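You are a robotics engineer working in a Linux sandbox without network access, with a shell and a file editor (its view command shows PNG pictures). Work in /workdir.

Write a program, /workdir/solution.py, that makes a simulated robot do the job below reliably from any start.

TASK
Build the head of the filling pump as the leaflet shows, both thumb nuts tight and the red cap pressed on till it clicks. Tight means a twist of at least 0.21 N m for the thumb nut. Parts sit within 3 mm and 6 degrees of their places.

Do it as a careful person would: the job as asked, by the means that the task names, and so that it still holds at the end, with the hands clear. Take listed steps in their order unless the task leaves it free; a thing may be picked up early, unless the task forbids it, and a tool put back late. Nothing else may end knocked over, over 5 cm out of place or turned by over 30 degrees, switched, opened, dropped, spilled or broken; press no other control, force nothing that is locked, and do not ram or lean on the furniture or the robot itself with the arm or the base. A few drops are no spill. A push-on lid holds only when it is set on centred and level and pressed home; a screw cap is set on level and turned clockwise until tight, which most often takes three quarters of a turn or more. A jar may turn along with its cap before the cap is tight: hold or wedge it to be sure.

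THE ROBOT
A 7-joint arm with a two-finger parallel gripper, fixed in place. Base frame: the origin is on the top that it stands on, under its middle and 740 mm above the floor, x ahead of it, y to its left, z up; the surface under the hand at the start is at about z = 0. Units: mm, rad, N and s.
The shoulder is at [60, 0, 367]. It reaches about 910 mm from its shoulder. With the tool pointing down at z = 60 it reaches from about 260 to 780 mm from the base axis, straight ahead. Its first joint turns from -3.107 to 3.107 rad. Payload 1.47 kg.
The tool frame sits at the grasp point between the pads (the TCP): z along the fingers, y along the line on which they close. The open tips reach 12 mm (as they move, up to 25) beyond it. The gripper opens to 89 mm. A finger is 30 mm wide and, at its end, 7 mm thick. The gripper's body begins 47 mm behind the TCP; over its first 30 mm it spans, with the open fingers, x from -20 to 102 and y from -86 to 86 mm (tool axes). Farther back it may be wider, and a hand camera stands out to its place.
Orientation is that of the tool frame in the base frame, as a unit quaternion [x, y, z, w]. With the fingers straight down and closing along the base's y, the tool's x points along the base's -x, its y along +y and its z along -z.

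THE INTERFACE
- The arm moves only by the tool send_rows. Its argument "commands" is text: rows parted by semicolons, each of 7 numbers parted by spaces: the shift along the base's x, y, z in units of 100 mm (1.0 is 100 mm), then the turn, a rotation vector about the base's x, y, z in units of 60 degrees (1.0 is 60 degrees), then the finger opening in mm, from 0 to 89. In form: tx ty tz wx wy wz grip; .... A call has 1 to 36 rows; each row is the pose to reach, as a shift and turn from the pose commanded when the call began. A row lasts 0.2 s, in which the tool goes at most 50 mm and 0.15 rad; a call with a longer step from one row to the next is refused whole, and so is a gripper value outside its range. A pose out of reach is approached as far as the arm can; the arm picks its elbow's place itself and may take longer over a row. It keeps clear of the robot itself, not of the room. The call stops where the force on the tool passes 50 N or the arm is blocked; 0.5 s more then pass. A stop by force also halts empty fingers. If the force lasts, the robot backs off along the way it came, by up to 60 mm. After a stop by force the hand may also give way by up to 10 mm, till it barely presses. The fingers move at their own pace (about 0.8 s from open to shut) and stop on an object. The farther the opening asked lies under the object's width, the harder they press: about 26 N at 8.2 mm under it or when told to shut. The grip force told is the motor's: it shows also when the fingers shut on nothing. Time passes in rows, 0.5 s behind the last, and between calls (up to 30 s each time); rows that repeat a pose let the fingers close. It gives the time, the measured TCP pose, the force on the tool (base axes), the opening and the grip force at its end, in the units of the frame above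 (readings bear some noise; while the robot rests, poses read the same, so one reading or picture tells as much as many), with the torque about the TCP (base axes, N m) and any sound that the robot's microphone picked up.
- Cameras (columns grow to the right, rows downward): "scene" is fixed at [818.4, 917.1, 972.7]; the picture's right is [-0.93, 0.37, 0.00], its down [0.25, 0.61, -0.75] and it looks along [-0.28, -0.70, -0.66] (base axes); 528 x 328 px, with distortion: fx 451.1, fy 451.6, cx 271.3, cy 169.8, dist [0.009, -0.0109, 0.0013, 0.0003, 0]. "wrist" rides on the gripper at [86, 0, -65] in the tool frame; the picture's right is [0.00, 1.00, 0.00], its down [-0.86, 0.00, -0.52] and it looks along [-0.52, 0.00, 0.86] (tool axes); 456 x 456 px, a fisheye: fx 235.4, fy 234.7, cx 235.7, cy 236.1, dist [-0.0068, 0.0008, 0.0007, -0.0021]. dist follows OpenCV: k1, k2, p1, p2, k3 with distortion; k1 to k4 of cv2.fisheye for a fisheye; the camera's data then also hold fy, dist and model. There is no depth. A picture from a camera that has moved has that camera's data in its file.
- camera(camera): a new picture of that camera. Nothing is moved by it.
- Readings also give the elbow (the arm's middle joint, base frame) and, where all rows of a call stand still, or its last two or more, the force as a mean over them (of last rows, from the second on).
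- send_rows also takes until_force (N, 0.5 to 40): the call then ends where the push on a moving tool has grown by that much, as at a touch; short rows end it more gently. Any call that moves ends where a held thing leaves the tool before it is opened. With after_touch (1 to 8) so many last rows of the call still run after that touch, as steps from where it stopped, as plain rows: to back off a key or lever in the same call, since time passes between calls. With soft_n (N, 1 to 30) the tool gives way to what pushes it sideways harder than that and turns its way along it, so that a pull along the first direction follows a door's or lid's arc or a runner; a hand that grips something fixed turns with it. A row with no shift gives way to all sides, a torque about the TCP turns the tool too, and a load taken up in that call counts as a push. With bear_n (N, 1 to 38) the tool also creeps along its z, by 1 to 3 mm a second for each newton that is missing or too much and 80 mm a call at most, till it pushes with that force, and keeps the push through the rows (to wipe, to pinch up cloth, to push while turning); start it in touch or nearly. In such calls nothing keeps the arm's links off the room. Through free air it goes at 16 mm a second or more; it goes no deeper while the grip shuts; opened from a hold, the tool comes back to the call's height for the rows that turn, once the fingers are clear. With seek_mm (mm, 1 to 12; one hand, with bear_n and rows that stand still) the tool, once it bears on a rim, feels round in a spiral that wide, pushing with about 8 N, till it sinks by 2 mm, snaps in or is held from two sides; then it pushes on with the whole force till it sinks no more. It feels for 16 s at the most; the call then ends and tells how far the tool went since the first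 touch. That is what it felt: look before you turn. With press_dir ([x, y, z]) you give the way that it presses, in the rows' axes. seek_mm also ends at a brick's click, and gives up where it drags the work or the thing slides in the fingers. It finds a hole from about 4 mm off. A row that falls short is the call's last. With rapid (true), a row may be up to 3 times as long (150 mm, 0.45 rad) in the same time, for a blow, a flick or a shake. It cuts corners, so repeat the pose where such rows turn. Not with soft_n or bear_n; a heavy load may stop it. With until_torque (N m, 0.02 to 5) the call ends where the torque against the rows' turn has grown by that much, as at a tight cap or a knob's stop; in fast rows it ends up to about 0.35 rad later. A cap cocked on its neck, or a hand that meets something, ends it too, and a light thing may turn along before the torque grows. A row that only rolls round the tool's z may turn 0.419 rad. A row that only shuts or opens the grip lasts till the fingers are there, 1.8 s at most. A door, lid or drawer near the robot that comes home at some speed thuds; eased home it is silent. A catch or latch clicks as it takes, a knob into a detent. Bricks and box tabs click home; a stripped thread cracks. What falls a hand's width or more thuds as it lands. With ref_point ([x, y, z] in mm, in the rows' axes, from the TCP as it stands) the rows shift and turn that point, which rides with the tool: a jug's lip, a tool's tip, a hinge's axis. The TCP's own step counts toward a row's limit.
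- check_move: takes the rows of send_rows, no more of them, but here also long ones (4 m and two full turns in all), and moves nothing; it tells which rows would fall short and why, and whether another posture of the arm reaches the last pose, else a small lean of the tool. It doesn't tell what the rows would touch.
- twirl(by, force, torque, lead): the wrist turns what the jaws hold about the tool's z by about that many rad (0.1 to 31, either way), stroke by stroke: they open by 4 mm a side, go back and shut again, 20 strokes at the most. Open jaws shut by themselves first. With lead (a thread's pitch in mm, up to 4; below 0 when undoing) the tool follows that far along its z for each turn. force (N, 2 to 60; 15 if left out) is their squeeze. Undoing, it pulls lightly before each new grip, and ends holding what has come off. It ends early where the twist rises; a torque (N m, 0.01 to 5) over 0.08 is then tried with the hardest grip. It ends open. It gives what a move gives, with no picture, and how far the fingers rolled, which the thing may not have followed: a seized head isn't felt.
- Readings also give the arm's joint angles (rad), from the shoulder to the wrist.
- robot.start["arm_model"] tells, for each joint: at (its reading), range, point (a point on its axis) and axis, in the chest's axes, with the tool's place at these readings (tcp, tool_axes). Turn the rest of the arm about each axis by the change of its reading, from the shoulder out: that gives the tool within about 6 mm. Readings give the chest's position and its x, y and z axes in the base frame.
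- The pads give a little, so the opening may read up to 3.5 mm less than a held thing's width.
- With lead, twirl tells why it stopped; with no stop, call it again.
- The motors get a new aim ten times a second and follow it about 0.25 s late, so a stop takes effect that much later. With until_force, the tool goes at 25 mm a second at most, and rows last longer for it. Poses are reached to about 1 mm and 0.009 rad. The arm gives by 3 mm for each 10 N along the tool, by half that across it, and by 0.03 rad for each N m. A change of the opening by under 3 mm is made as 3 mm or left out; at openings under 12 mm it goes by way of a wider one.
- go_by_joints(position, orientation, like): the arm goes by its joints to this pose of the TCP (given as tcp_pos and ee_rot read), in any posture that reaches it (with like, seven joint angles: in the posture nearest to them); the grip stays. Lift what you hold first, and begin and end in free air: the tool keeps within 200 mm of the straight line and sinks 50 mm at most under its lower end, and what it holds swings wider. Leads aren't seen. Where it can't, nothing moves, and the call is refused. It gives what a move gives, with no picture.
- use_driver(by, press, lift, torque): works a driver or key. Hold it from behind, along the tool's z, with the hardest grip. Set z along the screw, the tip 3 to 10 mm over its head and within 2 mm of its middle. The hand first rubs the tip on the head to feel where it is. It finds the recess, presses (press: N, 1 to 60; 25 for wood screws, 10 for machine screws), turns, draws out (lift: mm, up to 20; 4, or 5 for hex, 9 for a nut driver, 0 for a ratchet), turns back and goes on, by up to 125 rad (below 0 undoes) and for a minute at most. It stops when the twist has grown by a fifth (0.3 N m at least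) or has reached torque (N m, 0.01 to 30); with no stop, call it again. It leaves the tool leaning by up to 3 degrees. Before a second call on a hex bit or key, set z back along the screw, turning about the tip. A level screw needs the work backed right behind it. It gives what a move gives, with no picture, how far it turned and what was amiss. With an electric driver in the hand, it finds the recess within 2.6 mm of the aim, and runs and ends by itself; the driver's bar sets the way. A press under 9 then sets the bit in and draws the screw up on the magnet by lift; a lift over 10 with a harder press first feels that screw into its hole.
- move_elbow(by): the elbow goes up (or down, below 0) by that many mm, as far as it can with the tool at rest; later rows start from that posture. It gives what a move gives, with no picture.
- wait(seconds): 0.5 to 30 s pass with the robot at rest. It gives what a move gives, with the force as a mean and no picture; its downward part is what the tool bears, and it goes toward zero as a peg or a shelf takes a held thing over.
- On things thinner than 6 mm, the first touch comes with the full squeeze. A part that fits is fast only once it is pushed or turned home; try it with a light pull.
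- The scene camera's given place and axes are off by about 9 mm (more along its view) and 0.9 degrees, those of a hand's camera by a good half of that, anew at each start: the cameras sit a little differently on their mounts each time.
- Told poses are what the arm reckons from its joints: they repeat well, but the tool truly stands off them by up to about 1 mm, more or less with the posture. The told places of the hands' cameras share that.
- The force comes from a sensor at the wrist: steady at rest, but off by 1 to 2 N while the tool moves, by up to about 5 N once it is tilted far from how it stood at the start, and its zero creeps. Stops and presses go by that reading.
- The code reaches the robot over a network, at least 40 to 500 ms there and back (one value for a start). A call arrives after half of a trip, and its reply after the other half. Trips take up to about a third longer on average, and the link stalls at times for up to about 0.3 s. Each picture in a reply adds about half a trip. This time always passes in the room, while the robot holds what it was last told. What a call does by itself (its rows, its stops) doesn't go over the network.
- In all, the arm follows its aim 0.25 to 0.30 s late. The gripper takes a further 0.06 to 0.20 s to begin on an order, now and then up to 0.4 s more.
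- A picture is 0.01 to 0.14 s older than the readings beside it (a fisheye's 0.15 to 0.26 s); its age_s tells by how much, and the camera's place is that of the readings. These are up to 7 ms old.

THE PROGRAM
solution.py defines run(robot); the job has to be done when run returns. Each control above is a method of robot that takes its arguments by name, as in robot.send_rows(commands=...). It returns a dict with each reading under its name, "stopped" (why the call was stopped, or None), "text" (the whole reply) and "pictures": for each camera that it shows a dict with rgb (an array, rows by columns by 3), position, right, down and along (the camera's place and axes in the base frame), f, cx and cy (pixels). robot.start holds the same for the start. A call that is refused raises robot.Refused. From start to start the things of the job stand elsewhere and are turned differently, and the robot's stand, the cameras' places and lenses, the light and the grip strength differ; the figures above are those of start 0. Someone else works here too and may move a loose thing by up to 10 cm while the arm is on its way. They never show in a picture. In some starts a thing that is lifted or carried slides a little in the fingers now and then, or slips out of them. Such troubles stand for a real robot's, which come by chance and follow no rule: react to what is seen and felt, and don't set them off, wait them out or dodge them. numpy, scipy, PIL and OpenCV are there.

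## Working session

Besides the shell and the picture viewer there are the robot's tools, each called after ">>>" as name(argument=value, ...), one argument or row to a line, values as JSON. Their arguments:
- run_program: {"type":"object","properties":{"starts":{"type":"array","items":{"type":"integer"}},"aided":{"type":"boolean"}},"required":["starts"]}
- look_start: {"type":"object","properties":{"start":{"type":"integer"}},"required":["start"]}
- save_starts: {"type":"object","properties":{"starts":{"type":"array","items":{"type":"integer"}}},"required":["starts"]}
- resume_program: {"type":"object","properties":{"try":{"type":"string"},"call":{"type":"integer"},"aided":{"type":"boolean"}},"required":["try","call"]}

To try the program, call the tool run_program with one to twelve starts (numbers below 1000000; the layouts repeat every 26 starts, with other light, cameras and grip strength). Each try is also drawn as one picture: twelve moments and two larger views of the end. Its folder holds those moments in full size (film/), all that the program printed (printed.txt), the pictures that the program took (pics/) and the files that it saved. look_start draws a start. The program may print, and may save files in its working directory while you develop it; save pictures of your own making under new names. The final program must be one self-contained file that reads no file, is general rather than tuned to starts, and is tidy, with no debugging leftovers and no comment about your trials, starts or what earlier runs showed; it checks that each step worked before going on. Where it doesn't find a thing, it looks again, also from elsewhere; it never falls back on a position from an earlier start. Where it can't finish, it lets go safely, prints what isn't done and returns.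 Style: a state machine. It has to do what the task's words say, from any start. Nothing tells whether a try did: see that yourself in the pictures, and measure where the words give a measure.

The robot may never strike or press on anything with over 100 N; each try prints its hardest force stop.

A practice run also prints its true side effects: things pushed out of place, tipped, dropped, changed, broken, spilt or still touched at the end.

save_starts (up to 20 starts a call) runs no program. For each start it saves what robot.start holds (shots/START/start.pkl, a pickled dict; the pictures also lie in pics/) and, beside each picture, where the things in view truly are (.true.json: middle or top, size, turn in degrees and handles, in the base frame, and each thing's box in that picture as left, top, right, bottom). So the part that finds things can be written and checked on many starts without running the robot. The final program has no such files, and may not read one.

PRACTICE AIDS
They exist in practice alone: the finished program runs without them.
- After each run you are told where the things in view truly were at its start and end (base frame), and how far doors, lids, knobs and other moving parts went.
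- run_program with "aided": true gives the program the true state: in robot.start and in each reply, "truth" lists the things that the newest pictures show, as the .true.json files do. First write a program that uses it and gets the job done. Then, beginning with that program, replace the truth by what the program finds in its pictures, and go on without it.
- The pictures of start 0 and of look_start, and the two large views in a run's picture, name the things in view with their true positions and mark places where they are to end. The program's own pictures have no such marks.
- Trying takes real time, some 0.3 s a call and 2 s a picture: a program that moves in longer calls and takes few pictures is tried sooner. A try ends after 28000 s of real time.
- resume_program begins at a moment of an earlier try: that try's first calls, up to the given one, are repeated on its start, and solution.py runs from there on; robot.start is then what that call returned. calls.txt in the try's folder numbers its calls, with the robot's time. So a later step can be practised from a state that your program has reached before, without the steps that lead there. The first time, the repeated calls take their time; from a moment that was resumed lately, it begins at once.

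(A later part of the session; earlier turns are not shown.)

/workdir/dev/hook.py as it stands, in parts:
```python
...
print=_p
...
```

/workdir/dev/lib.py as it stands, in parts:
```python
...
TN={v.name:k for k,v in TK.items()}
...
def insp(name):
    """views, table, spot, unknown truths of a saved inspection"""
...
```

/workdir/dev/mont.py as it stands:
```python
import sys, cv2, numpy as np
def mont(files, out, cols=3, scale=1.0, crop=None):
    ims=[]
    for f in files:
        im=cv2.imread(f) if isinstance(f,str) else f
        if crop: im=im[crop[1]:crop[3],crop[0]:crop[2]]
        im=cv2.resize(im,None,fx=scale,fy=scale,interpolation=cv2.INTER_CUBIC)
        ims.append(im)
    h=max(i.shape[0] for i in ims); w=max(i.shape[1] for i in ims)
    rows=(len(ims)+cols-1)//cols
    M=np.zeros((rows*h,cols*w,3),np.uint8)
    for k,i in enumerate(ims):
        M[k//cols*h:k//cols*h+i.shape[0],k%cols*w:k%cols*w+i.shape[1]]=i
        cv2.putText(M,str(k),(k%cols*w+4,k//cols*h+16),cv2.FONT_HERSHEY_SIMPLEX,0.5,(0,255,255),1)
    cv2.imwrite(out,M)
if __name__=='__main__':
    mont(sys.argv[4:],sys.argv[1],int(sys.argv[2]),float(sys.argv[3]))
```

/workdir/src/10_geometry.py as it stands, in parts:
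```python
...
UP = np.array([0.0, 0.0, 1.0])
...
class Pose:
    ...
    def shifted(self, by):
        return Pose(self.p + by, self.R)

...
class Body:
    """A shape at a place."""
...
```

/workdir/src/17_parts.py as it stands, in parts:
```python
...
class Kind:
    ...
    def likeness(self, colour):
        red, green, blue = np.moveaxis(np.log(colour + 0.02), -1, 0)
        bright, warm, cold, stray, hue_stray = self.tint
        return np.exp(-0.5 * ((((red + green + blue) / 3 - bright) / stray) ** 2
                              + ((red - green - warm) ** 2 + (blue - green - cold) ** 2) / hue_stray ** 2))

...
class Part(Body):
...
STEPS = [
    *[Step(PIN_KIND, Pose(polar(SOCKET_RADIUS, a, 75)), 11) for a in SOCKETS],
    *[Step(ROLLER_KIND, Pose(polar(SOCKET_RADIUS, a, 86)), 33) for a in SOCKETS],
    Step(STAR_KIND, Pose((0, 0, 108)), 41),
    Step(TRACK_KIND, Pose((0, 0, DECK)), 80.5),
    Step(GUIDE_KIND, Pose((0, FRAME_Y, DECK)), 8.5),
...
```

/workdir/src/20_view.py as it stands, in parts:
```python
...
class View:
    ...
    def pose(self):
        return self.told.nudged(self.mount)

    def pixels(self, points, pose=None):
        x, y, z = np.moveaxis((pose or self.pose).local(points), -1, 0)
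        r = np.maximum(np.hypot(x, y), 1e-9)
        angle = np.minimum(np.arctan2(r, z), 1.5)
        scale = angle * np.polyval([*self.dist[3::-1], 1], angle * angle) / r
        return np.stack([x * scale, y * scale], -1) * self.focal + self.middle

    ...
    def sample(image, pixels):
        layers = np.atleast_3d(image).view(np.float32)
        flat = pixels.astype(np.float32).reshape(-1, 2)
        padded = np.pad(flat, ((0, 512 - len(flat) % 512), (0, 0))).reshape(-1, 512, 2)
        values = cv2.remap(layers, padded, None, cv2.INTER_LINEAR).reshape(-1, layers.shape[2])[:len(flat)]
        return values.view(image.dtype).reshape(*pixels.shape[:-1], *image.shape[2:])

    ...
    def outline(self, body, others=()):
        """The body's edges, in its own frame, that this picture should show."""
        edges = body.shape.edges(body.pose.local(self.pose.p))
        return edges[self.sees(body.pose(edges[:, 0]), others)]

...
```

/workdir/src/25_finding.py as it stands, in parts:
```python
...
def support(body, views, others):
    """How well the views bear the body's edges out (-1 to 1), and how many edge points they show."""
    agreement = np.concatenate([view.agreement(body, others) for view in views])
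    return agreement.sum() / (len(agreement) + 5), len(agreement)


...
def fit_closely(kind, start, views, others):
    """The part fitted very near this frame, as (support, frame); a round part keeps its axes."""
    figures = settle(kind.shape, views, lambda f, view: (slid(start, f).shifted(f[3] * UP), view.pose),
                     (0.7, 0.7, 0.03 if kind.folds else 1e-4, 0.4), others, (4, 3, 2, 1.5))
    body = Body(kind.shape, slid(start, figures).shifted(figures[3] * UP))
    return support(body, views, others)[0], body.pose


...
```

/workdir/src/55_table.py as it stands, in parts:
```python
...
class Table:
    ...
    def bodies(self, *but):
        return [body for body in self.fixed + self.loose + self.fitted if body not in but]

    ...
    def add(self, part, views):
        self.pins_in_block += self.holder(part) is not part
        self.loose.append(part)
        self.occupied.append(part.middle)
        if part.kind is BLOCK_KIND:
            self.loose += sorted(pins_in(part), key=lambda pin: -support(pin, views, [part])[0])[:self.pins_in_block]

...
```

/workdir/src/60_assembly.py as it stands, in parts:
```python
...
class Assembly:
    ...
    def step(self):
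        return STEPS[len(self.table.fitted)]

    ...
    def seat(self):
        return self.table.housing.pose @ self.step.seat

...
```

```bash
cd /workdir && cat dev/hook.py dev/drops.py dev/build.py dev/lib.py dev/t58.py dev/t64.py dev/sets.sh
```

```text
# ===== DEV HOOK
import pickle as _pk, time as _tm, traceback as _tb
_LOG=[]; _OUT=[]; _S={'a':None,'state':'','t':0,'calls':0}
def _p(*a):
    _OUT.append('%3d %4.0f '%(_S['calls'],_S['t'])+' '.join(str(x) for x in a))
print=_p
def _f(v,n=1): return '['+' '.join('%.*f'%(n,x) for x in np.ravel(v))+']'
def _pp(P): return (P.p.copy(),P.R.copy()) if P is not None else None
class _R:
    def __init__(s,r): s.r=r; s.start=r.start; s.Refused=r.Refused
    def __getattr__(s,n):
        def call(**k):
            _S['calls']+=1
            try: rep=getattr(s.r,n)(**k)
            except s.r.Refused as e:
                _p('  REFUSED',n,str(e)[:300],'from',_f(_S['a'].arm.joints,2),'to',_f(k.get('like',[]),2)); raise
            _S['t']=rep.get('time_s',_S['t']); a=_S['a']
            if n=='camera':
                p=dict(rep['pictures']['wrist']); p.update(tcp=a.arm.tool.p.tolist(),quat=Rotation.from_matrix(a.arm.tool.R).as_quat().tolist(),gap=a.arm.gap,truth=rep.get('truth'),
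                    note=dict(state=_S['state'],mount=a.arm.mount.copy(),hold=_pp(a.hold),goal=_pp(a.goal),kind=a.part and a.part.kind.name,part=a.part and _pp(a.part.pose),housing=a.table.housing and _pp(a.table.housing.pose),
                    fixed=[_pp(b.pose) for b in a.table.fixed],loose=[(b.kind.name,_pp(b.pose)) for b in a.table.loose],fitted=[(b.kind.name,_pp(b.pose)) for b in a.table.fitted],call=_S['calls']))
                _LOG.append(p); _p('  pic',len(_LOG)-1)
            else:
                opt={x:y for x,y in k.items() if x not in('commands','position','orientation','like')}
                short='approached as far' in rep['text']
                if rep['stopped'] or rep.get('heard') or short or n=='twirl' or 'soft_n' in k or 'bear_n' in k:
                    _p('  ',n,' '.join('%s=%s'%(x[:5],y) for x,y in opt.items()),_f(rep['tcp_pos']),'F',_f(rep['ft_force']),'T',_f(rep['torque'],3),'gap',rep['finger_gap'],rep['finger_force'],(rep['stopped'] or '')[:60 if 'force on the tool changed' not in (rep['stopped'] or '') else 18],rep.get('heard') or '',('SHORT q '+_f(rep['joint angles'],2)+' '+rep['text'][max(0,rep['text'].find('approached as far')-150):][:320].replace('\n',' ')) if short else '',rep.get('fingers rolled',''))
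                if n=='go_by_joints':
                    d=np.abs(np.array(rep['joint angles'])-k['like']).max()
                    if d>0.15 and abs(k['like'][1])>0.15: _p('   posture off',_f(k['like'],2),_f(rep['joint angles'],2))
            return rep
        return call
def _wrap(name):
    f=getattr(Assembly,name)
    def g(self):
        _S['state']=name; t0=_tm.process_time()
        _p('==',name,len(self.table.fitted),'tcp',_f(self.arm.tool.p,0))
        if name=='approach':
            pl=self.plan; w=[pl.pick.tool]
            _p('  ',self.part.kind.name,_f(self.part.middle),'cost %.2f tilt %.0f'%(pl.cost,np.degrees(np.pi-w[0].lean)),'tips',_f(pl.grip.tool((0,0,fingertip(pl.grip.width)))),'w',pl.grip.width,'ways',len(pl.pick.open_way.frames),len(pl.pick.loaded_way.frames),'q',_f(pl.pick.open_way.joints,2))
        if name in('release','press') and self.hold:
            P=self.arm.tool@self.hold; _p('   ended off goal (housing axes)',self.part.kind.name,_f(self.table.housing.pose.R.T@(P.p-self.goal.p),2),'ang %.1f'%np.degrees(P.apart(self.goal)[1]),'toolx',_f(self.table.housing.pose.R.T@self.arm.tool.R[:,0]))
        r=f(self)
        if name=='measure': _p('   housing',_f(self.table.housing.pose.p,2),'%.2f'%np.degrees(self.table.housing.pose.yaw),'mount',_f(self.arm.mount[:3],2),_f(self.arm.mount[3:]*1000)); _p('   loose',[(p.kind.name,_f(p.middle[:2],0)) for p in self.table.loose])
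        if _tm.process_time()-t0>8: _p('   cpu %.0f'%(_tm.process_time()-t0))
        return r
    setattr(Assembly,name,g)
for _n in _STATES: _wrap(_n)
_fih=fit_in_hand
def fit_in_hand(kind,hold,view,*a):
    r=h=_fih(kind,hold,view,*a); m=kind.shape.middle
    tr=[t for t in (_LOG[-1]['truth'] or []) if np.linalg.norm(np.array(t['centre'])-view.tool(h(m)))<40 and t['size'][2]<200]
    tr.sort(key=lambda t:np.linalg.norm(np.array(t['centre'])-view.tool(h(m))))
    _p('   hold',kind.name,'d',_f(h(m)-hold(m),2),_f(np.degrees(Rotation.from_matrix(h.R@hold.R.T).as_rotvec())),'s %.2f'%support(Body(kind.shape,view.tool@h),[view],*a)[0],*[('true-est',_f(view.tool.local(t['centre'])-h(m)),'tilt',t['tilt']) for t in tr[:1]])
    return r
_sb=Assembly.setback
def _setback(self,reason,state):
    if isinstance(reason,Exception) and not isinstance(reason,Stuck): _p('CRASH',_tb.format_exc())
    return _sb(self,reason,state)
Assembly.setback=_setback
_fu=fit_upright
def fit_upright(shape,pose,views,others,shifts):
    r=_fu(shape,pose,views,others,shifts)
    if _S['state']=='verify': _p('   seat',len(views),_f([x[0] for x in r[:8]],2),'h %.1f'%(r[0][1].p[2]-pose.p[2]))
    return r
_fol=Table.follow
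def _follow(self,part,view):
    b=part.pose; r=_fol(self,part,view)
    if r is False or part is _S['a'].part: _p('   follow',part.kind.name,r,_f(part.pose.p-b.p),'s %.2f'%support(part,[view],self.bodies(part))[0])
    return r
Table.follow=_follow
_add=Table.add
def _add2(self,part,views):
    _p('   add',part.kind.name,_f(part.middle,0),'zaxis',_f(part.pose.R[:,2]),'b %.2f'%belief(part,views,self.bodies())); _add(self,part,views)
Table.add=_add2
def run(robot):
    import builtins
    t0=_tm.time()
    try:
        a=Assembly(_R(robot)); _S['a']=a; a.run()
    except Exception:
        _p('CRASH',_tb.format_exc())
    finally:
        _pk.dump(_LOG,open('log.pkl','wb')); open('trace.txt','w').write('\n'.join(_OUT)+'\n')
        sb=[l[18:70] for l in _OUT if 'Setback' in l]
        builtins.print(_OUT[-1][-300:],'| real %.0f cpu %.0f'%(_tm.time()-t0,_tm.process_time()),'| setbacks',len(sb))

# ===== DEV: induced drops, truth-assisted finds
_rng=None; _D={'plan':{}}
_PD={'roller pin':0.75,'roller':0.45,'rotor star':0.5,'curved track':0.25,'tube guide':0.4,'cover':0.25,'thumb nut':0.5,'red cap':0.6}
_TN={'roller pin':'roller pin','roller':'pump roller','rotor star':'rotor star','curved track':'curved track','tube guide':'tube guide','cover':'pump cover','thumb nut':'thumb nut','red cap':'shaft cap','pin block':'pin block'}
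def _due(phase):
    global _rng
    a=_S['a']
    if _rng is None:
        _rng=np.random.default_rng(int(a.views[0].rgb.sum()))
        for i,s in enumerate(STEPS):
            if _rng.random()<_PD[s.kind.name]: _D['plan'][i]=_rng.choice(['grasp','carry','insert'],p=[0.25,0.35,0.4])
    i=len(a.table.fitted)
    if a.hold is not None and a.part.kind is a.step.kind and _S['state']==phase and _D['plan'].get(i)==phase:
        del _D['plan'][i]; return True
def _drop():
    a=_S['a']; _p('   DROP',a.part.kind.name,_S['state'],_f((a.arm.tool@a.hold).p,0)); w=a.plan.grip.width
    a.arm.fingers(w+4); a.arm.fingers(w+4); a.arm.shift(3*UP,1.0); a.arm.fingers(w-10)
_sw=Arm.swing
def _swing(self,joints):
    if _due('carry'):
        _sw(self,self.joints+_rng.uniform(0.3,0.9)*(joints-self.joints)); _drop(); return True
    return _sw(self,joints)
Arm.swing=_swing
_mv=Arm.move
def _move(self,target,step=15.0,**o):
    if _due('grasp') or _due('insert'):
        _mv(self,between(self.tool,target,_rng.uniform(0.25,1.0)),step,**o); _drop()
        if _S['state']=='insert': return False
    return _mv(self,target,step,**o)
Arm.move=_move
_sg=Table.sightings
def _sightings(self,views,centre,reach,cell,fallen):
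    F=_sg(self,views,centre,reach,cell,fallen)
    if not fallen: return F
    T=[t for c in _LOG[-len(views):] for t in c['truth'] or []]
    def off(p):
        ts=[t for t in T if t['name']==_TN[p.kind.name] and all(np.linalg.norm(b.middle-t['centre'])>8 for b in self.loose+self.fitted if b.kind is p.kind)]
        lean=np.degrees(p.pose.lean)
        return min([np.linalg.norm(p.middle-t['centre'])+min(abs(lean-t['tilt']),abs(180-lean-t['tilt']) if len(p.kind.alike)>len(p.kind.spins) else 999)/8 for t in ts],default=99)
    F.sort(key=lambda x:-x[0])
    ok=[(b,p) for b,p in F if self.missing(p.kind)>0 and room_round(p,self.bodies(self.holder(p)),1.0)>-2.5]
    _p('   sight',' | '.join('%s %.2f %s l%.0f off %.0f'%(p.kind.name[-5:],b,_f(p.middle,0),np.degrees(p.pose.lean),off(p)) for b,p in ok[:3]))
    _p('   truth',*{(t['name'][-5:],tuple(t['centre']),t['tilt']) for t in T for k in KINDS if self.missing(k)>0 and t['name']==_TN[k.name] and all(np.linalg.norm(b.middle-t['centre'])>8 for b in self.loose+self.fitted if b.kind is k)})
    if not T: return F
    lim=lambda p: 14 if p.kind is STAR_KIND else 6
    return [(max(b,0.34) if off(p)<lim(p) else min(b,0.19),p) for b,p in F]
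Table.sightings=_sightings
_gu=Assembly.give_up
def _give_up(self):
    if self.holding() or not self.table.housing: return _gu(self)
    _p('   SKIP step',len(self.table.fitted)); self.back_out()
    t=self.table; k=self.step.kind; t.fitted.append(Part(k,self.seat)); self.part=self.hold=None; self.setbacks=self.searches=0; self.avoid.clear()
    return self.choose
Assembly.give_up=_give_up
LONGEST_SEARCH=4
PATIENCE=5
import glob,sys,re
s='\n\n'.join(open(f).read() for f in sorted(glob.glob('src/*.py')))
s=s.replace('Rotation\n\n\n\n','Rotation\n\n')
if 'dev' in sys.argv:
    body=s[s.index('    # The states'):]
    states=[n for n in re.findall(r'    def (\w+)\(self\):',body)]
    s+='\n_STATES=%r\n'%states+open('dev/hook.py').read()
    for a in sys.argv[2:]: s+=open(a).read()
open('solution.py','w').write(s)
compile(s,'solution.py','exec'); print(len(s.splitlines()),'lines')
import sys,pickle,glob,time; sys.path.insert(0,'dev')
exec(compile(''.join(open(f).read()+'\n\n' for f in sorted(glob.glob('src/*.py'))),'solution','exec'))
from mont import mont
np.set_printoptions(precision=2,suppress=True,linewidth=160)
def load(run,mount=None):
    L=pickle.load(open(run+'/log.pkl','rb')); mount=np.zeros(6) if mount is None else mount; out=[]
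    for c in L:
        if c.get('model')!='fisheye': continue
        v=View(c,Pose(c['tcp'],Rotation.from_quat(c['quat']).as_matrix()),c['gap'],mount); v.truth=c.get('truth'); v.note=c.get('note'); out.append(v)
    return out
def truth(views):
    T={}
    for v in views:
        for t in v.truth or []: T[(t['name'],tuple(t['centre']))]=t
    return list(T.values())
def overlay(v,bodies,zoom=3,pad=14,others=(),crop=True,r=1):
    uv=np.concatenate([v.pixels(b.pose(v.outline(b,others)[:,0])) for b in bodies])
    if not len(uv): uv=np.concatenate([v.pixels(b.pose(b.shape.wire)) for b in bodies])
    lo=np.clip(uv.min(0)-pad,0,440).astype(int); hi=np.clip(uv.max(0)+pad,lo+8,456).astype(int)
    if not crop: lo=np.array([0,0]); hi=np.array([456,456])
    im=cv2.resize(v.rgb[lo[1]:hi[1],lo[0]:hi[0],::-1].astype(np.uint8),None,fx=zoom,fy=zoom,interpolation=cv2.INTER_CUBIC)
    for p in (uv-lo+0.5)*zoom-0.5: cv2.circle(im,(int(round(p[0])),int(round(p[1]))),r,(0,255,255),-1)
    return im
TSH={'roller pin':(PIN,0,4),'pump roller':(ROLLER,0,0),'rotor star':(STAR,6.5,0),'curved track':(TRACK,-22.5,0),'tube guide':(GUIDE,0,0),'pump cover':(COVER,0,0),'thumb nut':(NUT,0,0),'shaft cap':(CAP,0,0),'pin block':(PIN_BLOCK,0,0),'leaflet':(LEAFLET,0,0)}
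def tbody(t):
    sh,dy,z=TSH[t['name']]
    return Body(sh,Pose.flat(*t['centre'][:2],t['foot_top_z'][0],np.radians(t['yaw']))@Pose((0,dy,0)))
def scene(s):
    R=pickle.load(open('dev/h.pkl','rb'))[s]
    V=load(f'runs/011_start{s}',R[2].copy())
    return V,Body(HOUSING,Pose.flat(*R[0][:2],0,R[1])),Body(LEAFLET,Pose.flat(*R[3][:2],0,R[4]))
KN={k.name:k for k in KINDS}
class _Rb:
    class Refused(Exception): pass
    start=pickle.load(open('shots/0/start.pkl','rb'))
def restore(v,joints=None):
    n=v.note; a=Assembly(_Rb); t=a.table; a.arm.mount[:]=n['mount']; v.mount=a.arm.mount
    t.housing=Body(HOUSING,Pose(*n['housing'])); t.fixed=[*ROBOT,t.housing,Body(BACKDROP,t.housing.pose)]+[Body(LEAFLET,Pose(*p)) for p in n['fixed'][3:][-1:]]
    t.loose=[Part(KN[k],Pose(*p)) for k,p in n['loose']]; t.fitted=[Part(KN[k],Pose(*p)) for k,p in n['fitted']]
    a.arm.tool=v.tool; a.arm.gap=40; a.arm.joints=best_posture(v.tool,a.arm.limits)[0] if joints is None else np.array(joints)
    if n['kind']: a.part=Part(KN[n['kind']],Pose(*n['part']))
    a.hold=n['hold'] and Pose(*n['hold'])
    return a
TK={'roller pin':PIN_KIND,'pump roller':ROLLER_KIND,'rotor star':STAR_KIND,'curved track':TRACK_KIND,'tube guide':GUIDE_KIND,'pump cover':COVER_KIND,'thumb nut':NUT_KIND,'shaft cap':CAP_KIND,'pin block':BLOCK_KIND}
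def layouts():
    import os
    D=pickle.load(open('dev/layouts.pkl','rb')) if os.path.exists('dev/layouts.pkl') else {}
    if len(D)==26: return D
    for f in sorted(glob.glob('runs/*/log.pkl')):
        s=int(f.split('start')[1].split('/')[0]); run=f[:-8]
        if s%26 in D or int(f[5:8])<11: continue
        if f[5:8]=='011': V,H,Lf=scene(s); D[s%26]=((H.pose.p,H.pose.R),[(Lf.pose.p,Lf.pose.R)],truth(V)); continue
        V=load(run); n=[v for v in V if v.note['housing'] and v.note['state'] not in('survey','measure')]
        if n and V[0].truth: D[s%26]=(n[0].note['housing'],n[0].note['fixed'][3:],truth(V[:9]))
    pickle.dump(D,open('dev/layouts.pkl','wb')); return D

def mkview(c):
    v=View(c,Pose(c['tcp'],Rotation.from_quat(c['quat']).as_matrix()),c['gap'],c['note']['mount']); v.truth=c.get('truth'); v.note=c['note']; return v
def bodies_of(n):
    H=Body(HOUSING,Pose(*n['housing']))
    return [*ROBOT,H]+[Body(LEAFLET,Pose(*p)) for p in n['fixed'][3:][-1:]]+[Part(KN[k],Pose(*p)) for k,p in n['loose']+n['fitted']]
TN={v.name:k for k,v in TK.items()}
def true_middle(v,kind,near,reach=25):
    ts=[t for t in v.truth or [] if t['name']==TN[kind.name]]
    if not ts: return None
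    ps=[tbody(t).pose(kind.shape.middle) if t['tilt']<5 else np.array(t['centre']) for t in ts]
    p=min(ps,key=lambda p:np.linalg.norm(p-near))
    return p if np.linalg.norm(p-near)<reach else None
def table_of(s):
    h,lf,T=layouts()[s]; t=Table(); t.housing=H=Body(HOUSING,Pose(*h)); t.fixed=[*ROBOT,H,Body(BACKDROP,H.pose)]+[Body(LEAFLET,Pose(*p)) for p in lf]
    for x in T:
        if x['name']=='leaflet': continue
        p=Part(TK[x['name']],tbody(x).pose)
        if not p.kind.folds: p.pose=Pose(p.pose.p,H.pose.R)
        if not any(o.kind is p.kind and o.pose.apart(p.pose)[0]<5 for o in t.loose): t.loose.append(p); t.occupied.append(p.middle)
    return t
def near_part(t,x,y): return min(t.loose,key=lambda p:np.linalg.norm(p.middle[:2]-(x,y)))
def topview(bodies,centre,reach=250,scale=1.0):
    n=int(2*reach*scale); im=np.full((n,n,3),255,np.uint8)
    for b in bodies:
        w=b.pose(b.shape.wire); w=w[w[:,2]<260]
        for p in w:
            c=(int(255*min(1,p[2]/150)),0,int(255*(1-min(1,p[2]/150)))) if p[2]>=0 else (0,0,0)
            cv2.circle(im,(int((-(p[1]-centre[1])+reach)*scale),int((-(p[0]-centre[0])+reach)*scale)),0,c,-1)
    return im
def insp(name):
    """views, table, spot, unknown truths of a saved inspection"""
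    V=[mkview(c) for c in pickle.load(open('dev/insp/%s.pkl'%name,'rb'))]; a=restore(V[-1]); t=a.table
    for v in V: v.mount=a.arm.mount
    t.pins_in_block=sum(t.holder(p) is not p for p in t.loose) if t.of_kind(BLOCK_KIND) else max(0,3-len(t.fitted))
    t.occupied=[tbody(x).middle for x in layouts()[int(name.split('_')[0])%26][2] if x['name']!='leaflet']
    A=np.zeros((3,3)); b=np.zeros(3)
    for v in V:
        r=v.told.R@unit([0,-0.25,1]); M=np.eye(3)-np.outer(r,r); A+=M; b+=M@v.told.p
    spot=np.linalg.solve(A+1e-4*np.eye(3),b)
    T={}
    for v in V:
        for x in v.truth or []:
            if x['name'] in TK and t.missing(TK[x['name']])>0 and all(np.linalg.norm(p.middle-x['centre'])>(13 if p.kind is STAR_KIND else 8) for p in t.loose+t.fitted if p.kind is TK[x['name']]):
                T[x['name'],tuple(np.round(np.array(x['centre'])/6))]=x
    return V,a,spot,list(T.values())
def crop(v,point,bodies=(),w=40,size=240,others=()):
    c=v.pixels(np.array(point,float)).astype(int); lo=np.clip(c-[w,w],0,456-2*w); z=size/2/w
    im=cv2.resize(v.rgb[lo[1]:lo[1]+2*w,lo[0]:lo[0]+2*w,::-1].astype(np.uint8),None,fx=z,fy=z,interpolation=cv2.INTER_CUBIC)
    for b in bodies:
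        for q in (v.pixels(b.pose(v.outline(b,others)[:,0]))-lo+0.5)*z-0.5: cv2.circle(im,(int(round(q[0])),int(round(q[1]))),0,(0,255,255),-1)
    return im
# whole finder on saved inspections; saves the table state with the found part for planner tests
exec(open('dev/t51.py').read().split("if __name__")[0])
for n in sys.argv[1:]:
    V,a,spot,T=insp(n); t=a.table; t0=time.time()
    near=[np.array(x['centre'],float) for x in T if np.linalg.norm((x['centre']-spot)[:2])<220]
    if near: spot=min(near,key=lambda c:np.linalg.norm(c-spot))+(5,5,0)
    S=t.sight_around(V,spot); new=t.take_stock(S,V,spot); best={id(p):max(c for c,q in S if q is p) for _,p in S}
    print(n,'%.0fs'%(time.time()-t0),*['ADD %s %.2f d%.0f/%.0f'%(p.kind.name[-5:],best.get(id(p),0),*off(p,T)) for p in new],'|',*['%s %.2f %s'%(k.name[-5:],c,s.round()) for c,k,s in t.hints[:3]],flush=True)
    pickle.dump([(p.kind.name,p.pose.p,p.pose.R) for p in new],open(f'dev/hyp/{n}.add','wb'))
exec(open('dev/t51.py').read().split("if __name__")[0])
n,kn=sys.argv[1],sys.argv[2]; V,a,spot,T=insp(n); t=a.table; B=t.bodies(); kind=TK[kn]
x=[x for x in T if x['name']==kn][0]; c=np.array(x['centre'],float); print(x)
for v in V: v.discount(B)
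print([s.round() for s in suspects(kind,V,c,B,4)])
F=orient(kind,V,c+(2,2,2))
for s,p in F[:6]:
    q=Part(kind,fit_freely(kind.shape,p,V,B)); print('%.1f'%s,'d%.0f/%.0f'%off(q,T),'b%.2f sup %.2f'%(belief(q,V,B),support(q,V,B)[0]),'room %.1f'%room_round(q,B,9))
q=Part(kind,F[0][1]); w=int(sys.argv[3])
cv2.imwrite('v/a.png',np.vstack([np.hstack([crop(v,c,[],w,400) for v in V]),np.hstack([crop(v,c,[q],w,400,B) for v in V])]))
PINS="104_020 105_011 106_017 107_014 107_022 108_026 108_043 111_024 111_034 112_024 113_033 114_020 115_025 106_027 109_030 112_032 110_014 115_014"
REST="105_052 108_053 111_054 112_081 112_099 113_075 112_109 109_110 114_106 105_117 115_111 105_090 106_056 106_103 106_114 107_071 109_074 110_067 110_098 111_098"
export OMP_NUM_THREADS=1
```

```bash
cd /workdir && grep -n "plainness\|PICK_ROOM\|THERE" src/*.py dev/hook.py | head; python -c "import pyflakes" ; python -c "import pylint"; cat dev/t51.py dev/t46.py dev/t12.py dev/t40.py dev/t59.py dev/t63.py; ls dev/insp | tr '\n' ' '
```

```text
src/17_parts.py:5:PICK_ROOM = 12.0
src/17_parts.py:72:                hand = Body(hand_at(round(pinch.width + PICK_ROOM)), tool)
src/50_planner.py:156:            opening, cost = grip.width + (PICK_ROOM, NARROW_ROOM)[index % 2], grip.cost + NARROW_COST * (index % 2)
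src/55_table.py:132:        if support(there, [view], others)[0] < part.kind.plainness:
# refine all hypotheses -> dev/hyp/*.fit
exec(open('dev/lib.py').read())
def off(p,T):
    lean=np.degrees(p.pose.lean); rev=len(p.kind.alike)>len(p.kind.spins)
    o=[(np.linalg.norm(p.middle-t['centre']),min(abs(lean-t['tilt']),abs(180-lean-t['tilt']) if rev else 999)) for t in T if TK[t['name']] is p.kind]
    return min(o,default=(999,99))
if __name__=='__main__':
  for n in sys.argv[1:]:
    V,a,spot,T=insp(n); t=a.table; B=t.bodies(); t0=time.time()
    for v in V: v.discount(B)
    out=[]
    for k,i,j,sc,p in pickle.load(open(f'dev/hyp/{n}.pkl','rb')):
        if sc<1.0: continue
        for w,(b,q) in enumerate(refit(Part(KN[k],Pose(*p)),V,B)):
            ne=sum(len(v.outline(q,B)) for v in V)
            out.append(dict(k=k,i=i,j=j,sc=sc,w=w,b=b,p=(q.pose.p,q.pose.R),off=off(q,T),room=min(room_round(q,t.bodies(t.holder(q)),9.0),lowest(q)),far=np.linalg.norm((q.middle-spot)[:2]),n=ne,sup=support(q,V,B)[0]))
    pickle.dump(out,open(f'dev/hyp/{n}.fit','wb')); print(n,len(out),'%.1f'%(time.time()-t0),flush=True)
exec(open('dev/lib.py').read())
import os
for f in sorted(os.listdir('dev/insp')):
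    V,a,spot,T=insp(f[:-4]); t=a.table
    print(f[:-4],len(V),spot.round().astype(int),[(x['name'].split()[-1],*map(int,x['centre']),x['tilt']) for x in T if np.linalg.norm((x['centre']-spot)[:2])<230 and (x['tilt'] or x['centre'][2]>30 or 'pin' in x['name'])])
exec(open('dev/lib.py').read())
for s in eval(sys.argv[1]):
    a=Assembly(_Rb); a.table=t=table_of(s); t0=time.time()
    a.urgent=list(filter(a.hemmed_in,t.loose)); line='urgent %s %.0fs'%([p.kind.name for p in a.urgent],time.time()-t0)
    for n in range(20):
        if len(t.fitted)==13: break
        t0=time.time(); st=a.choose(); dt=time.time()-t0
        if st!=a.approach: line+='\n   %s NONE %.0fs'%(a.step.kind.name,dt); t.fitted.append(Part(a.step.kind,a.seat)); continue
        p=a.part; plan=a.plan; g=plan.grip; k=plan.pick; tilt=np.degrees(np.pi-k.tool.lean); t.take(p); at=p.middle[:2].round()
        put=p.kind is a.step.kind and a.planner().put(g,*t.seats(a.step))
        if put: p.pose=a.seat; t.fitted.append(p); to=''
        else:
            put=a.planner().put(g,t.spare_places(p,p.kind.rests[0]),LIFT); p.pose=put.tool@g.tool.inverse(); t.loose.append(p); to='-> %s'%p.middle[:2].round()
        if to or plan.cost>2.2 or tilt>15 or dt>8 or len(k.open_way.frames)+len(k.loaded_way.frames)>2:
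            line+='\n   %s %s %s c%.1f t%d x%.0f z%.0f ways %d %d %.0fs q %s'%(p.kind.name,at,to,plan.cost,tilt,g.tool.local((0,0,10))[0],g.tool((0,0,fingertip(g.width)))[2],len(k.open_way.frames),len(k.loaded_way.frames),dt,k.open_way.joints)
    print(s,line,flush=True)
# survey beliefs (true vs false) on logged runs
exec(open('dev/lib.py').read())
for run in sys.argv[1:]:
    L=[c for c in pickle.load(open(run+'/log.pkl','rb')) if c.get('model')=='fisheye']
    k=next(i for i,c in enumerate(L) if c['note']['state'] not in('survey','measure'))
    n=L[k]['note']; V=[mkview(c) for c in L[:k]]
    for v in V: v.mount=n['mount']
    T=truth(V); t=Table(); t.housing=H=Body(HOUSING,Pose(*n['housing'])); t.fixed=[*ROBOT,H,Body(BACKDROP,H.pose)]+[Body(LEAFLET,Pose(*p)) for p in n['fixed'][3:][-1:]]
    chart=Chart(V,(250,0),800,2.0,t.fixed); out=[]
    for kind in KINDS[:-1]:
        f=search(kind,Pose(R=H.pose.R)@kind.rests[0],chart,True,t.bodies(),t.missing(kind)+4)
        tr=[tbody(x).middle for x in T if x['name']==TN[kind.name]]
        g=[max([b for b,p in f if np.linalg.norm(p.middle-m)<6],default=-1) for m in tr]
        bad=max([b for b,p in f if all(np.linalg.norm(p.middle-m)>25 for m in tr) and room_round(p,t.bodies(),1.0)>-2.5],default=0)
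        out.append('%s %.2f/%.2f'%(kind.name.split()[-1],min(g,default=9),bad))
    print(run[5:],' '.join(out),flush=True)
# planner on found parts
exec(open('dev/lib.py').read())
def case(n):
    V,a,spot,T=insp(n); t=a.table
    new=[Part(KN[k],Pose(p,R)) for k,p,R in pickle.load(open(f'dev/hyp/{n}.add','rb'))]
    for p in new: t.add(p,V)
    return a,t,new
if __name__=='__main__':
  for n in sys.argv[1:]:
    a,t,new=case(n)
    for p in new:
        if p.kind is not a.step.kind: print(n,'other kind'); continue
        t0=time.time(); res='NO WAY'
        for i,(part,places,rise) in enumerate(a.errands([p])):
            pl=places and a.planner(part).plan(part,places,rise)
            if pl:
                res='errand %d %s cost %.1f tilt %.0f w%.0f'%(i,part.kind.name if part is not p else '',pl.cost,np.degrees(np.pi-pl.pick.tool.lean),pl.grip.width); break
        print(n,p.kind.name,t.housing.pose.local(p.middle).round(),'l%.0f'%np.degrees(p.pose.lean),res,'%.0fs'%(time.time()-t0),flush=True)
# synthetic recovery chains: kind index, rest index, count
exec(open('dev/lib.py').read())
def stage(s,idx):
    a=Assembly(_Rb); a.table=t=table_of(s); home=None
    for st in STEPS[:idx+1]:
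        p=t.of_kind(st.kind)[0]; t.take(p); home=p.middle
        if len(t.fitted)<idx: p.pose=t.housing.pose@st.seat; t.fitted.append(p)
    return a,t,home
def chain_of(a,t,p):
    log=[]
    for _ in range(5):
        for part,places,rise in a.errands([p]):
            pl=places and a.planner(part).plan(part,places,rise)
            if pl: break
        else: return log+['NO WAY']
        part.pose=pl.pick.tool@pl.grip.tool.inverse(); P=a.planner(part)
        tag='%s%.1f/%.0f'%('' if part is p else part.kind.name[-4:]+':',pl.cost,np.degrees(np.pi-pl.pick.tool.lean))
        if part is p and P.put(pl.grip,*t.seats(a.step)): return log+[tag,'ok']
        for r in part.kind.rests:
            put=P.put(pl.grip,t.spare_places(part,r),LIFT)
            if put: break
        else: return log+[tag,'NO PARK']
        part.pose=put.tool@pl.grip.tool.inverse(); log.append(tag+'>l%.0f'%np.degrees(part.pose.lean))
        if part.kind is STAR_KIND and part.pose.lean<1.4: part.pose=Pose.flat(*part.middle[:2],0,1.0)
    return log+['LOOP']
if __name__=='__main__':
  rng=np.random.default_rng(1)
  for spec in sys.argv[2:]:
    idx,ri=map(int,spec.split(':')); kind=STEPS[idx].kind; res=[]; t0=time.time()
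    while len(res)<int(sys.argv[1]):
        s=int(rng.integers(26))
        try: a,t,home=stage(s,idx)
        except IndexError: continue
        c=home+rng.uniform(0,0.8)*(t.housing.pose.p-home)+rng.normal(0,50,3)
        p=Part(kind,Pose.flat(*c[:2],0,rng.uniform(0,7))@kind.rests[ri])
        if room_round(p,t.bodies(),1.0)<0.5 or t.housing.distance(p.middle)<0: continue
        t.loose.append(p); r=np.linalg.norm(p.middle[:2]-(60,0)); rm=room_round(p,t.bodies(p),99); L=chain_of(a,t,p); res.append(L[-1]=='ok')
        if L[-1]!='ok' or len(res)<3: print('  ',s,'r%.0f room %.0f'%(r,rm),*L,flush=True)
    print(kind.name,ri,'%d/%d'%(sum(res),len(res)),'%.0fs each'%((time.time()-t0)/len(res)),flush=True)
104_009.pkl 104_012.pkl 104_020.pkl 104_023.pkl 104_066.pkl 104_076.pkl 105_011.pkl 105_031.pkl 105_042.pkl 105_052.pkl 105_058.pkl 105_064.pkl 105_076.pkl 105_090.pkl 105_096.pkl 105_117.pkl 105_126.pkl 105_129.pkl 105_132.pkl 105_135.pkl 106_009.pkl 106_017.pkl 106_027.pkl 106_056.pkl 106_059.pkl 106_062.pkl 106_065.pkl 106_103.pkl 106_114.pkl 106_117.pkl 106_120.pkl 107_009.pkl 107_014.pkl 107_022.pkl 107_028.pkl 107_031.pkl 107_034.pkl 107_037.pkl 107_047.pkl 107_071.pkl 107_074.pkl 107_077.pkl 107_080.pkl 107_085.pkl 107_091.pkl 108_009.pkl 108_018.pkl 108_026.pkl 108_029.pkl 108_033.pkl 108_043.pkl 108_053.pkl 108_065.pkl 108_069.pkl 108_073.pkl 108_082.pkl 108_088.pkl 108_093.pkl 108_103.pkl 108_117.pkl 108_143.pkl 108_155.pkl 109_009.pkl 109_012.pkl 109_015.pkl 109_018.pkl 109_030.pkl 109_045.pkl 109_060.pkl 109_074.pkl 109_080.pkl 109_083.pkl 109_110.pkl 109_113.pkl 109_116.pkl 109_119.pkl 110_009.pkl 110_014.pkl 110_040.pkl 110_046.pkl 110_067.pkl 110_070.pkl 110_073.pkl 110_076.pkl 110_098.pkl 111_009.pkl 111_012.pkl 111_015.pkl 111_024.pkl 111_034.pkl 111_037.pkl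 111_040.pkl 111_054.pkl 111_057.pkl 111_060.pkl 111_063.pkl 111_098.pkl 111_102.pkl 111_127.pkl 111_138.pkl 112_009.pkl 112_012.pkl 112_015.pkl 112_024.pkl 112_032.pkl 112_036.pkl 112_039.pkl 112_057.pkl 112_060.pkl 112_063.pkl 112_066.pkl 112_075.pkl 112_078.pkl 112_081.pkl 112_088.pkl 112_096.pkl 112_099.pkl 112_109.pkl 112_112.pkl 113_009.pkl 113_012.pkl 113_015.pkl 113_018.pkl 113_030.pkl 113_033.pkl 113_036.pkl 113_039.pkl 113_046.pkl 113_049.pkl 113_052.pkl 113_055.pkl 113_075.pkl 113_078.pkl 113_083.pkl 114_009.pkl 114_012.pkl 114_020.pkl 114_030.pkl 114_036.pkl 114_039.pkl 114_042.pkl 114_045.pkl 114_050.pkl 114_056.pkl 114_106.pkl 114_110.pkl 114_115.pkl 114_119.pkl 115_009.pkl 115_014.pkl 115_025.pkl 115_033.pkl 115_036.pkl 115_039.pkl 115_042.pkl 115_052.pkl 115_062.pkl 115_083.pkl 115_099.pkl 115_111.pkl 115_114.pkl 115_117.pkl 115_120.pkl Traceback (most recent call last):
  File "<string>", line 1, in <module>
    import pyflakes
ModuleNotFoundError: No module named 'pyflakes'
Traceback (most recent call last):
  File "<string>", line 1, in <module>
    import pylint
ModuleNotFoundError: No module named 'pylint'
```

```bash
cd /workdir && sed -i 's/part.kind.plainness/part.kind.least_support/' src/55_table.py && cat > dev/lint.py <<'EOF'
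import ast,builtins,glob,collections,numpy as np,re
src=''.join(open(f).read()+'\n\n' for f in sorted(glob.glob('src/*.py'))); T=ast.parse(src)
stored=set(); loaded=collections.Counter(); attrs=collections.Counter(); sattr=set(); top=set()
for n in ast.walk(T):
    if isinstance(n,ast.Name): (stored.add(n.id) if not isinstance(n.ctx,ast.Load) else loaded.update([n.id]))
    elif isinstance(n,(ast.FunctionDef,ast.ClassDef)): stored.add(n.name); sattr.add(n.name); top.add(n.name)
    elif isinstance(n,ast.arg): stored.add(n.arg)
    elif isinstance(n,ast.alias): stored.add(n.name)
    elif isinstance(n,ast.ExceptHandler) and n.name: stored.add(n.name)
    elif isinstance(n,ast.Attribute):
        root=n
        while isinstance(root,ast.Attribute): root=root.value
        if isinstance(n.ctx,ast.Store): sattr.add(n.attr); top.add(n.attr)
        elif not(isinstance(root,ast.Name) and root.id in('np','cv2','ndimage','optimize','itertools','functools','collections','contextlib','Rotation')): attrs.update([n.attr])
for m in re.findall(r'namedtuple\("\w+", "([^"]+)"',src): sattr|=set(m.split())
for n in T.body:
    if isinstance(n,ast.Assign): top|={x.id for t in n.targets for x in ast.walk(t) if isinstance(x,ast.Name)}
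known=set(dir(np.ndarray))|set(dir(list))|set(dir(dict))|set(dir(str))|{'as_rotvec','as_matrix','magnitude','as_quat','Refused','x'}
print('undefined names',[n for n in loaded if n not in stored and not hasattr(builtins,n)])
print('undefined attrs',[a for a in attrs if a not in sattr and a not in known])
print('unused',[n for n in top if not loaded[n] and not attrs[n] and not n.startswith('__')])
print('long',[(i,len(l)) for i,l in enumerate(src.splitlines()) if len(l)>125])
EOF
python dev/lint.py
cat > dev/t65.py <<'EOF'
# seated candidates: support & colour, present vs absent, on saved inspections near the housing
exec(open('dev/lib.py').read())
import os
def colouring(part,views,others):
    kind,colours=part.kind,[]
    for view in views:
        edges = view.outline(Body(kind.painted, part.pose), others)
        colours.append(view.sample(view.rgb, view.pixels(part.pose(edges[:, 0] - 3 * edges[:, 2]))) / view.ground)
    l=kind.likeness(np.concatenate(colours)); return l.sum()/(len(l)+1)
for f in sorted(os.listdir('dev/insp')):
    V,a,spot,T=insp(f[:-4]); t=a.table; B=t.bodies()
    if len(t.fitted)>=13: continue
    for st in STEPS[len(t.fitted):]:
        if st.kind is not a.step.kind: continue
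        p=Part(st.kind,t.housing.pose@st.seat.shifted(st.rest*UP))
        if np.linalg.norm(p.middle-spot)>90: continue
        d=min([(round(np.linalg.norm(p.middle-x['centre'])),x['tilt']) for v in V for x in v.truth or [] if x['name']==TN[p.kind.name]],default=(999,0))
        s,q=fit_closely(p.kind,p.pose,V,B)
        print(f[:-4],p.kind.name,d,'sup %.2f fit %.2f col %.2f'%(support(p,V,B)[0],s,colouring(p,V,B)))
EOF
OMP_NUM_THREADS=1 timeout 500 python dev/t65.py | sort -k2,3 -s
```

```text
undefined names ['np']
undefined attrs ['start', 'COARSE']
unused []
long [(1794, 126)]
107_071 curved track (46, 90) sup -0.00 fit 0.01 col 0.24
106_103 red cap (42, 90) sup 0.00 fit 0.01 col 0.00
106_114 red cap (17, 84) sup -0.03 fit -0.01 col 0.19
112_057 roller (137, 0) sup 0.08 fit 0.07 col 0.25
112_057 roller (170, 0) sup -0.01 fit -0.00 col 0.25
112_057 roller (172, 0) sup -0.05 fit -0.05 col 0.22
112_060 roller (172, 0) sup 0.06 fit 0.06 col 0.13
112_109 roller (2, 90) sup 0.18 fit 0.20 col 0.64
105_031 roller (228, 180) sup 0.07 fit 0.08 col 0.23
105_031 roller (255, 180) sup -0.03 fit -0.01 col 0.24
111_054 roller (27, 22) sup 0.16 fit 0.20 col 0.46
111_057 roller (27, 22) sup 0.17 fit 0.22 col 0.47
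105_031 roller (270, 180) sup 0.15 fit 0.14 col 0.19
113_075 roller (44, 0) sup 0.14 fit 0.17 col 0.18
108_053 roller (45, 90) sup 0.02 fit 0.03 col 0.20
108_069 roller (45, 0) sup -0.08 fit -0.08 col 0.24
108_069 roller (45, 0) sup 0.03 fit 0.03 col 0.16
108_082 roller (45, 0) sup 0.05 fit 0.05 col 0.14
108_088 roller (45, 0) sup 0.09 fit 0.09 col 0.07
111_054 roller (54, 22) sup -0.01 fit 0.02 col 0.27
111_054 roller (54, 22) sup 0.03 fit 0.03 col 0.23
111_057 roller (54, 22) sup -0.01 fit 0.03 col 0.26
111_057 roller (54, 22) sup 0.05 fit 0.04 col 0.22
108_053 roller (60, 90) sup 0.00 fit 0.00 col 0.16
108_053 roller (85, 90) sup -0.06 fit -0.05 col 0.19
104_020 roller pin (8, 18) sup 0.06 fit 0.10 col 0.93
104_020 roller pin (39, 18) sup -0.15 fit -0.14 col 0.77
104_020 roller pin (42, 18) sup -0.03 fit -0.02 col 0.73
104_023 roller pin (8, 18) sup 0.02 fit 0.03 col 0.94
104_023 roller pin (39, 18) sup -0.17 fit -0.17 col 0.79
104_023 roller pin (42, 18) sup -0.03 fit -0.04 col 0.72
106_017 roller pin (45, 0) sup 0.07 fit 0.06 col 0.74
106_017 roller pin (43, 90) sup 0.05 fit 0.03 col 0.72
107_022 roller pin (45, 0) sup -0.02 fit -0.07 col 0.74
107_022 roller pin (38, 90) sup -0.00 fit -0.01 col 0.74
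107_028 roller pin (38, 90) sup 0.04 fit 0.05 col 0.73
107_031 roller pin (38, 90) sup 0.06 fit 0.08 col 0.74
107_034 roller pin (38, 90) sup 0.04 fit 0.03 col 0.74
107_037 roller pin (38, 90) sup 0.04 fit 0.03 col 0.74
108_043 roller pin (0, 0) sup 0.37 fit 0.37 col 0.93
109_030 roller pin (1, 0) sup 0.27 fit 0.30 col 0.92
109_030 roller pin (44, 0) sup -0.02 fit -0.03 col 0.80
111_024 roller pin (45, 0) sup -0.03 fit -0.04 col 0.82
111_024 roller pin (44, 0) sup -0.05 fit -0.01 col 0.79
111_034 roller pin (44, 0) sup -0.03 fit -0.03 col 0.81
111_037 roller pin (44, 0) sup -0.09 fit -0.10 col 0.73
111_040 roller pin (44, 0) sup -0.13 fit -0.13 col 0.81
112_024 roller pin (44, 0) sup 0.04 fit 0.02 col 0.67
112_024 roller pin (45, 0) sup 0.10 fit 0.11 col 0.70
112_032 roller pin (1, 0) sup 0.39 fit 0.38 col 0.90
112_032 roller pin (45, 0) sup -0.05 fit -0.05 col 0.76
112_036 roller pin (1, 0) sup 0.31 fit 0.31 col 0.91
112_036 roller pin (45, 0) sup -0.05 fit -0.04 col 0.80
112_039 roller pin (1, 0) sup 0.18 fit 0.18 col 0.87
114_020 roller pin (35, 90) sup -0.06 fit -0.06 col 0.82
114_020 roller pin (54, 90) sup -0.06 fit -0.06 col 0.83
114_020 roller pin (72, 90) sup -0.08 fit -0.08 col 0.78
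114_036 roller pin (45, 0) sup 0.00 fit -0.02 col 0.77
114_039 roller pin (45, 0) sup -0.01 fit -0.03 col 0.79
114_042 roller pin (45, 0) sup -0.00 fit -0.02 col 0.76
114_045 roller pin (45, 0) sup -0.04 fit -0.03 col 0.80
115_025 roller pin (24, 104) sup -0.03 fit -0.04 col 0.75
115_025 roller pin (43, 104) sup -0.08 fit -0.10 col 0.75
115_033 roller pin (43, 104) sup 0.10 fit 0.10 col 0.70
115_036 roller pin (43, 104) sup 0.11 fit 0.12 col 0.72
115_039 roller pin (43, 104) sup -0.03 fit -0.02 col 0.69
115_042 roller pin (43, 104) sup 0.01 fit 0.01 col 0.74
106_056 rotor star (11, 0) sup 0.68 fit 0.70 col 0.64
106_059 rotor star (11, 0) sup 0.69 fit 0.70 col 0.64
106_062 rotor star (11, 0) sup 0.65 fit 0.66 col 0.54
109_074 rotor star (90, 180) sup 0.12 fit 0.21 col 0.00
109_080 rotor star (90, 180) sup 0.10 fit 0.13 col 0.00
109_083 rotor star (90, 180) sup 0.10 fit 0.12 col 0.00
109_110 thumb nut (4, 29) sup -0.01 fit 0.01 col 0.85
109_113 thumb nut (132, 29) sup 0.00 fit 0.01 col 0.76
114_106 thumb nut (19, 90) sup -0.03 fit -0.02 col 0.70
114_110 thumb nut (19, 90) sup 0.01 fit 0.01 col 0.69
114_115 thumb nut (19, 90) sup 0.02 fit 0.02 col 0.71
114_119 thumb nut (19, 90) sup 0.01 fit 0.02 col 0.70
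105_090 tube guide (154, 90) sup -0.01 fit 0.05 col 0.00
108_117 tube guide (138, 90) sup 0.01 fit 0.02 col 0.00
110_067 tube guide (119, 180) sup 0.05 fit 0.13 col 0.00
```

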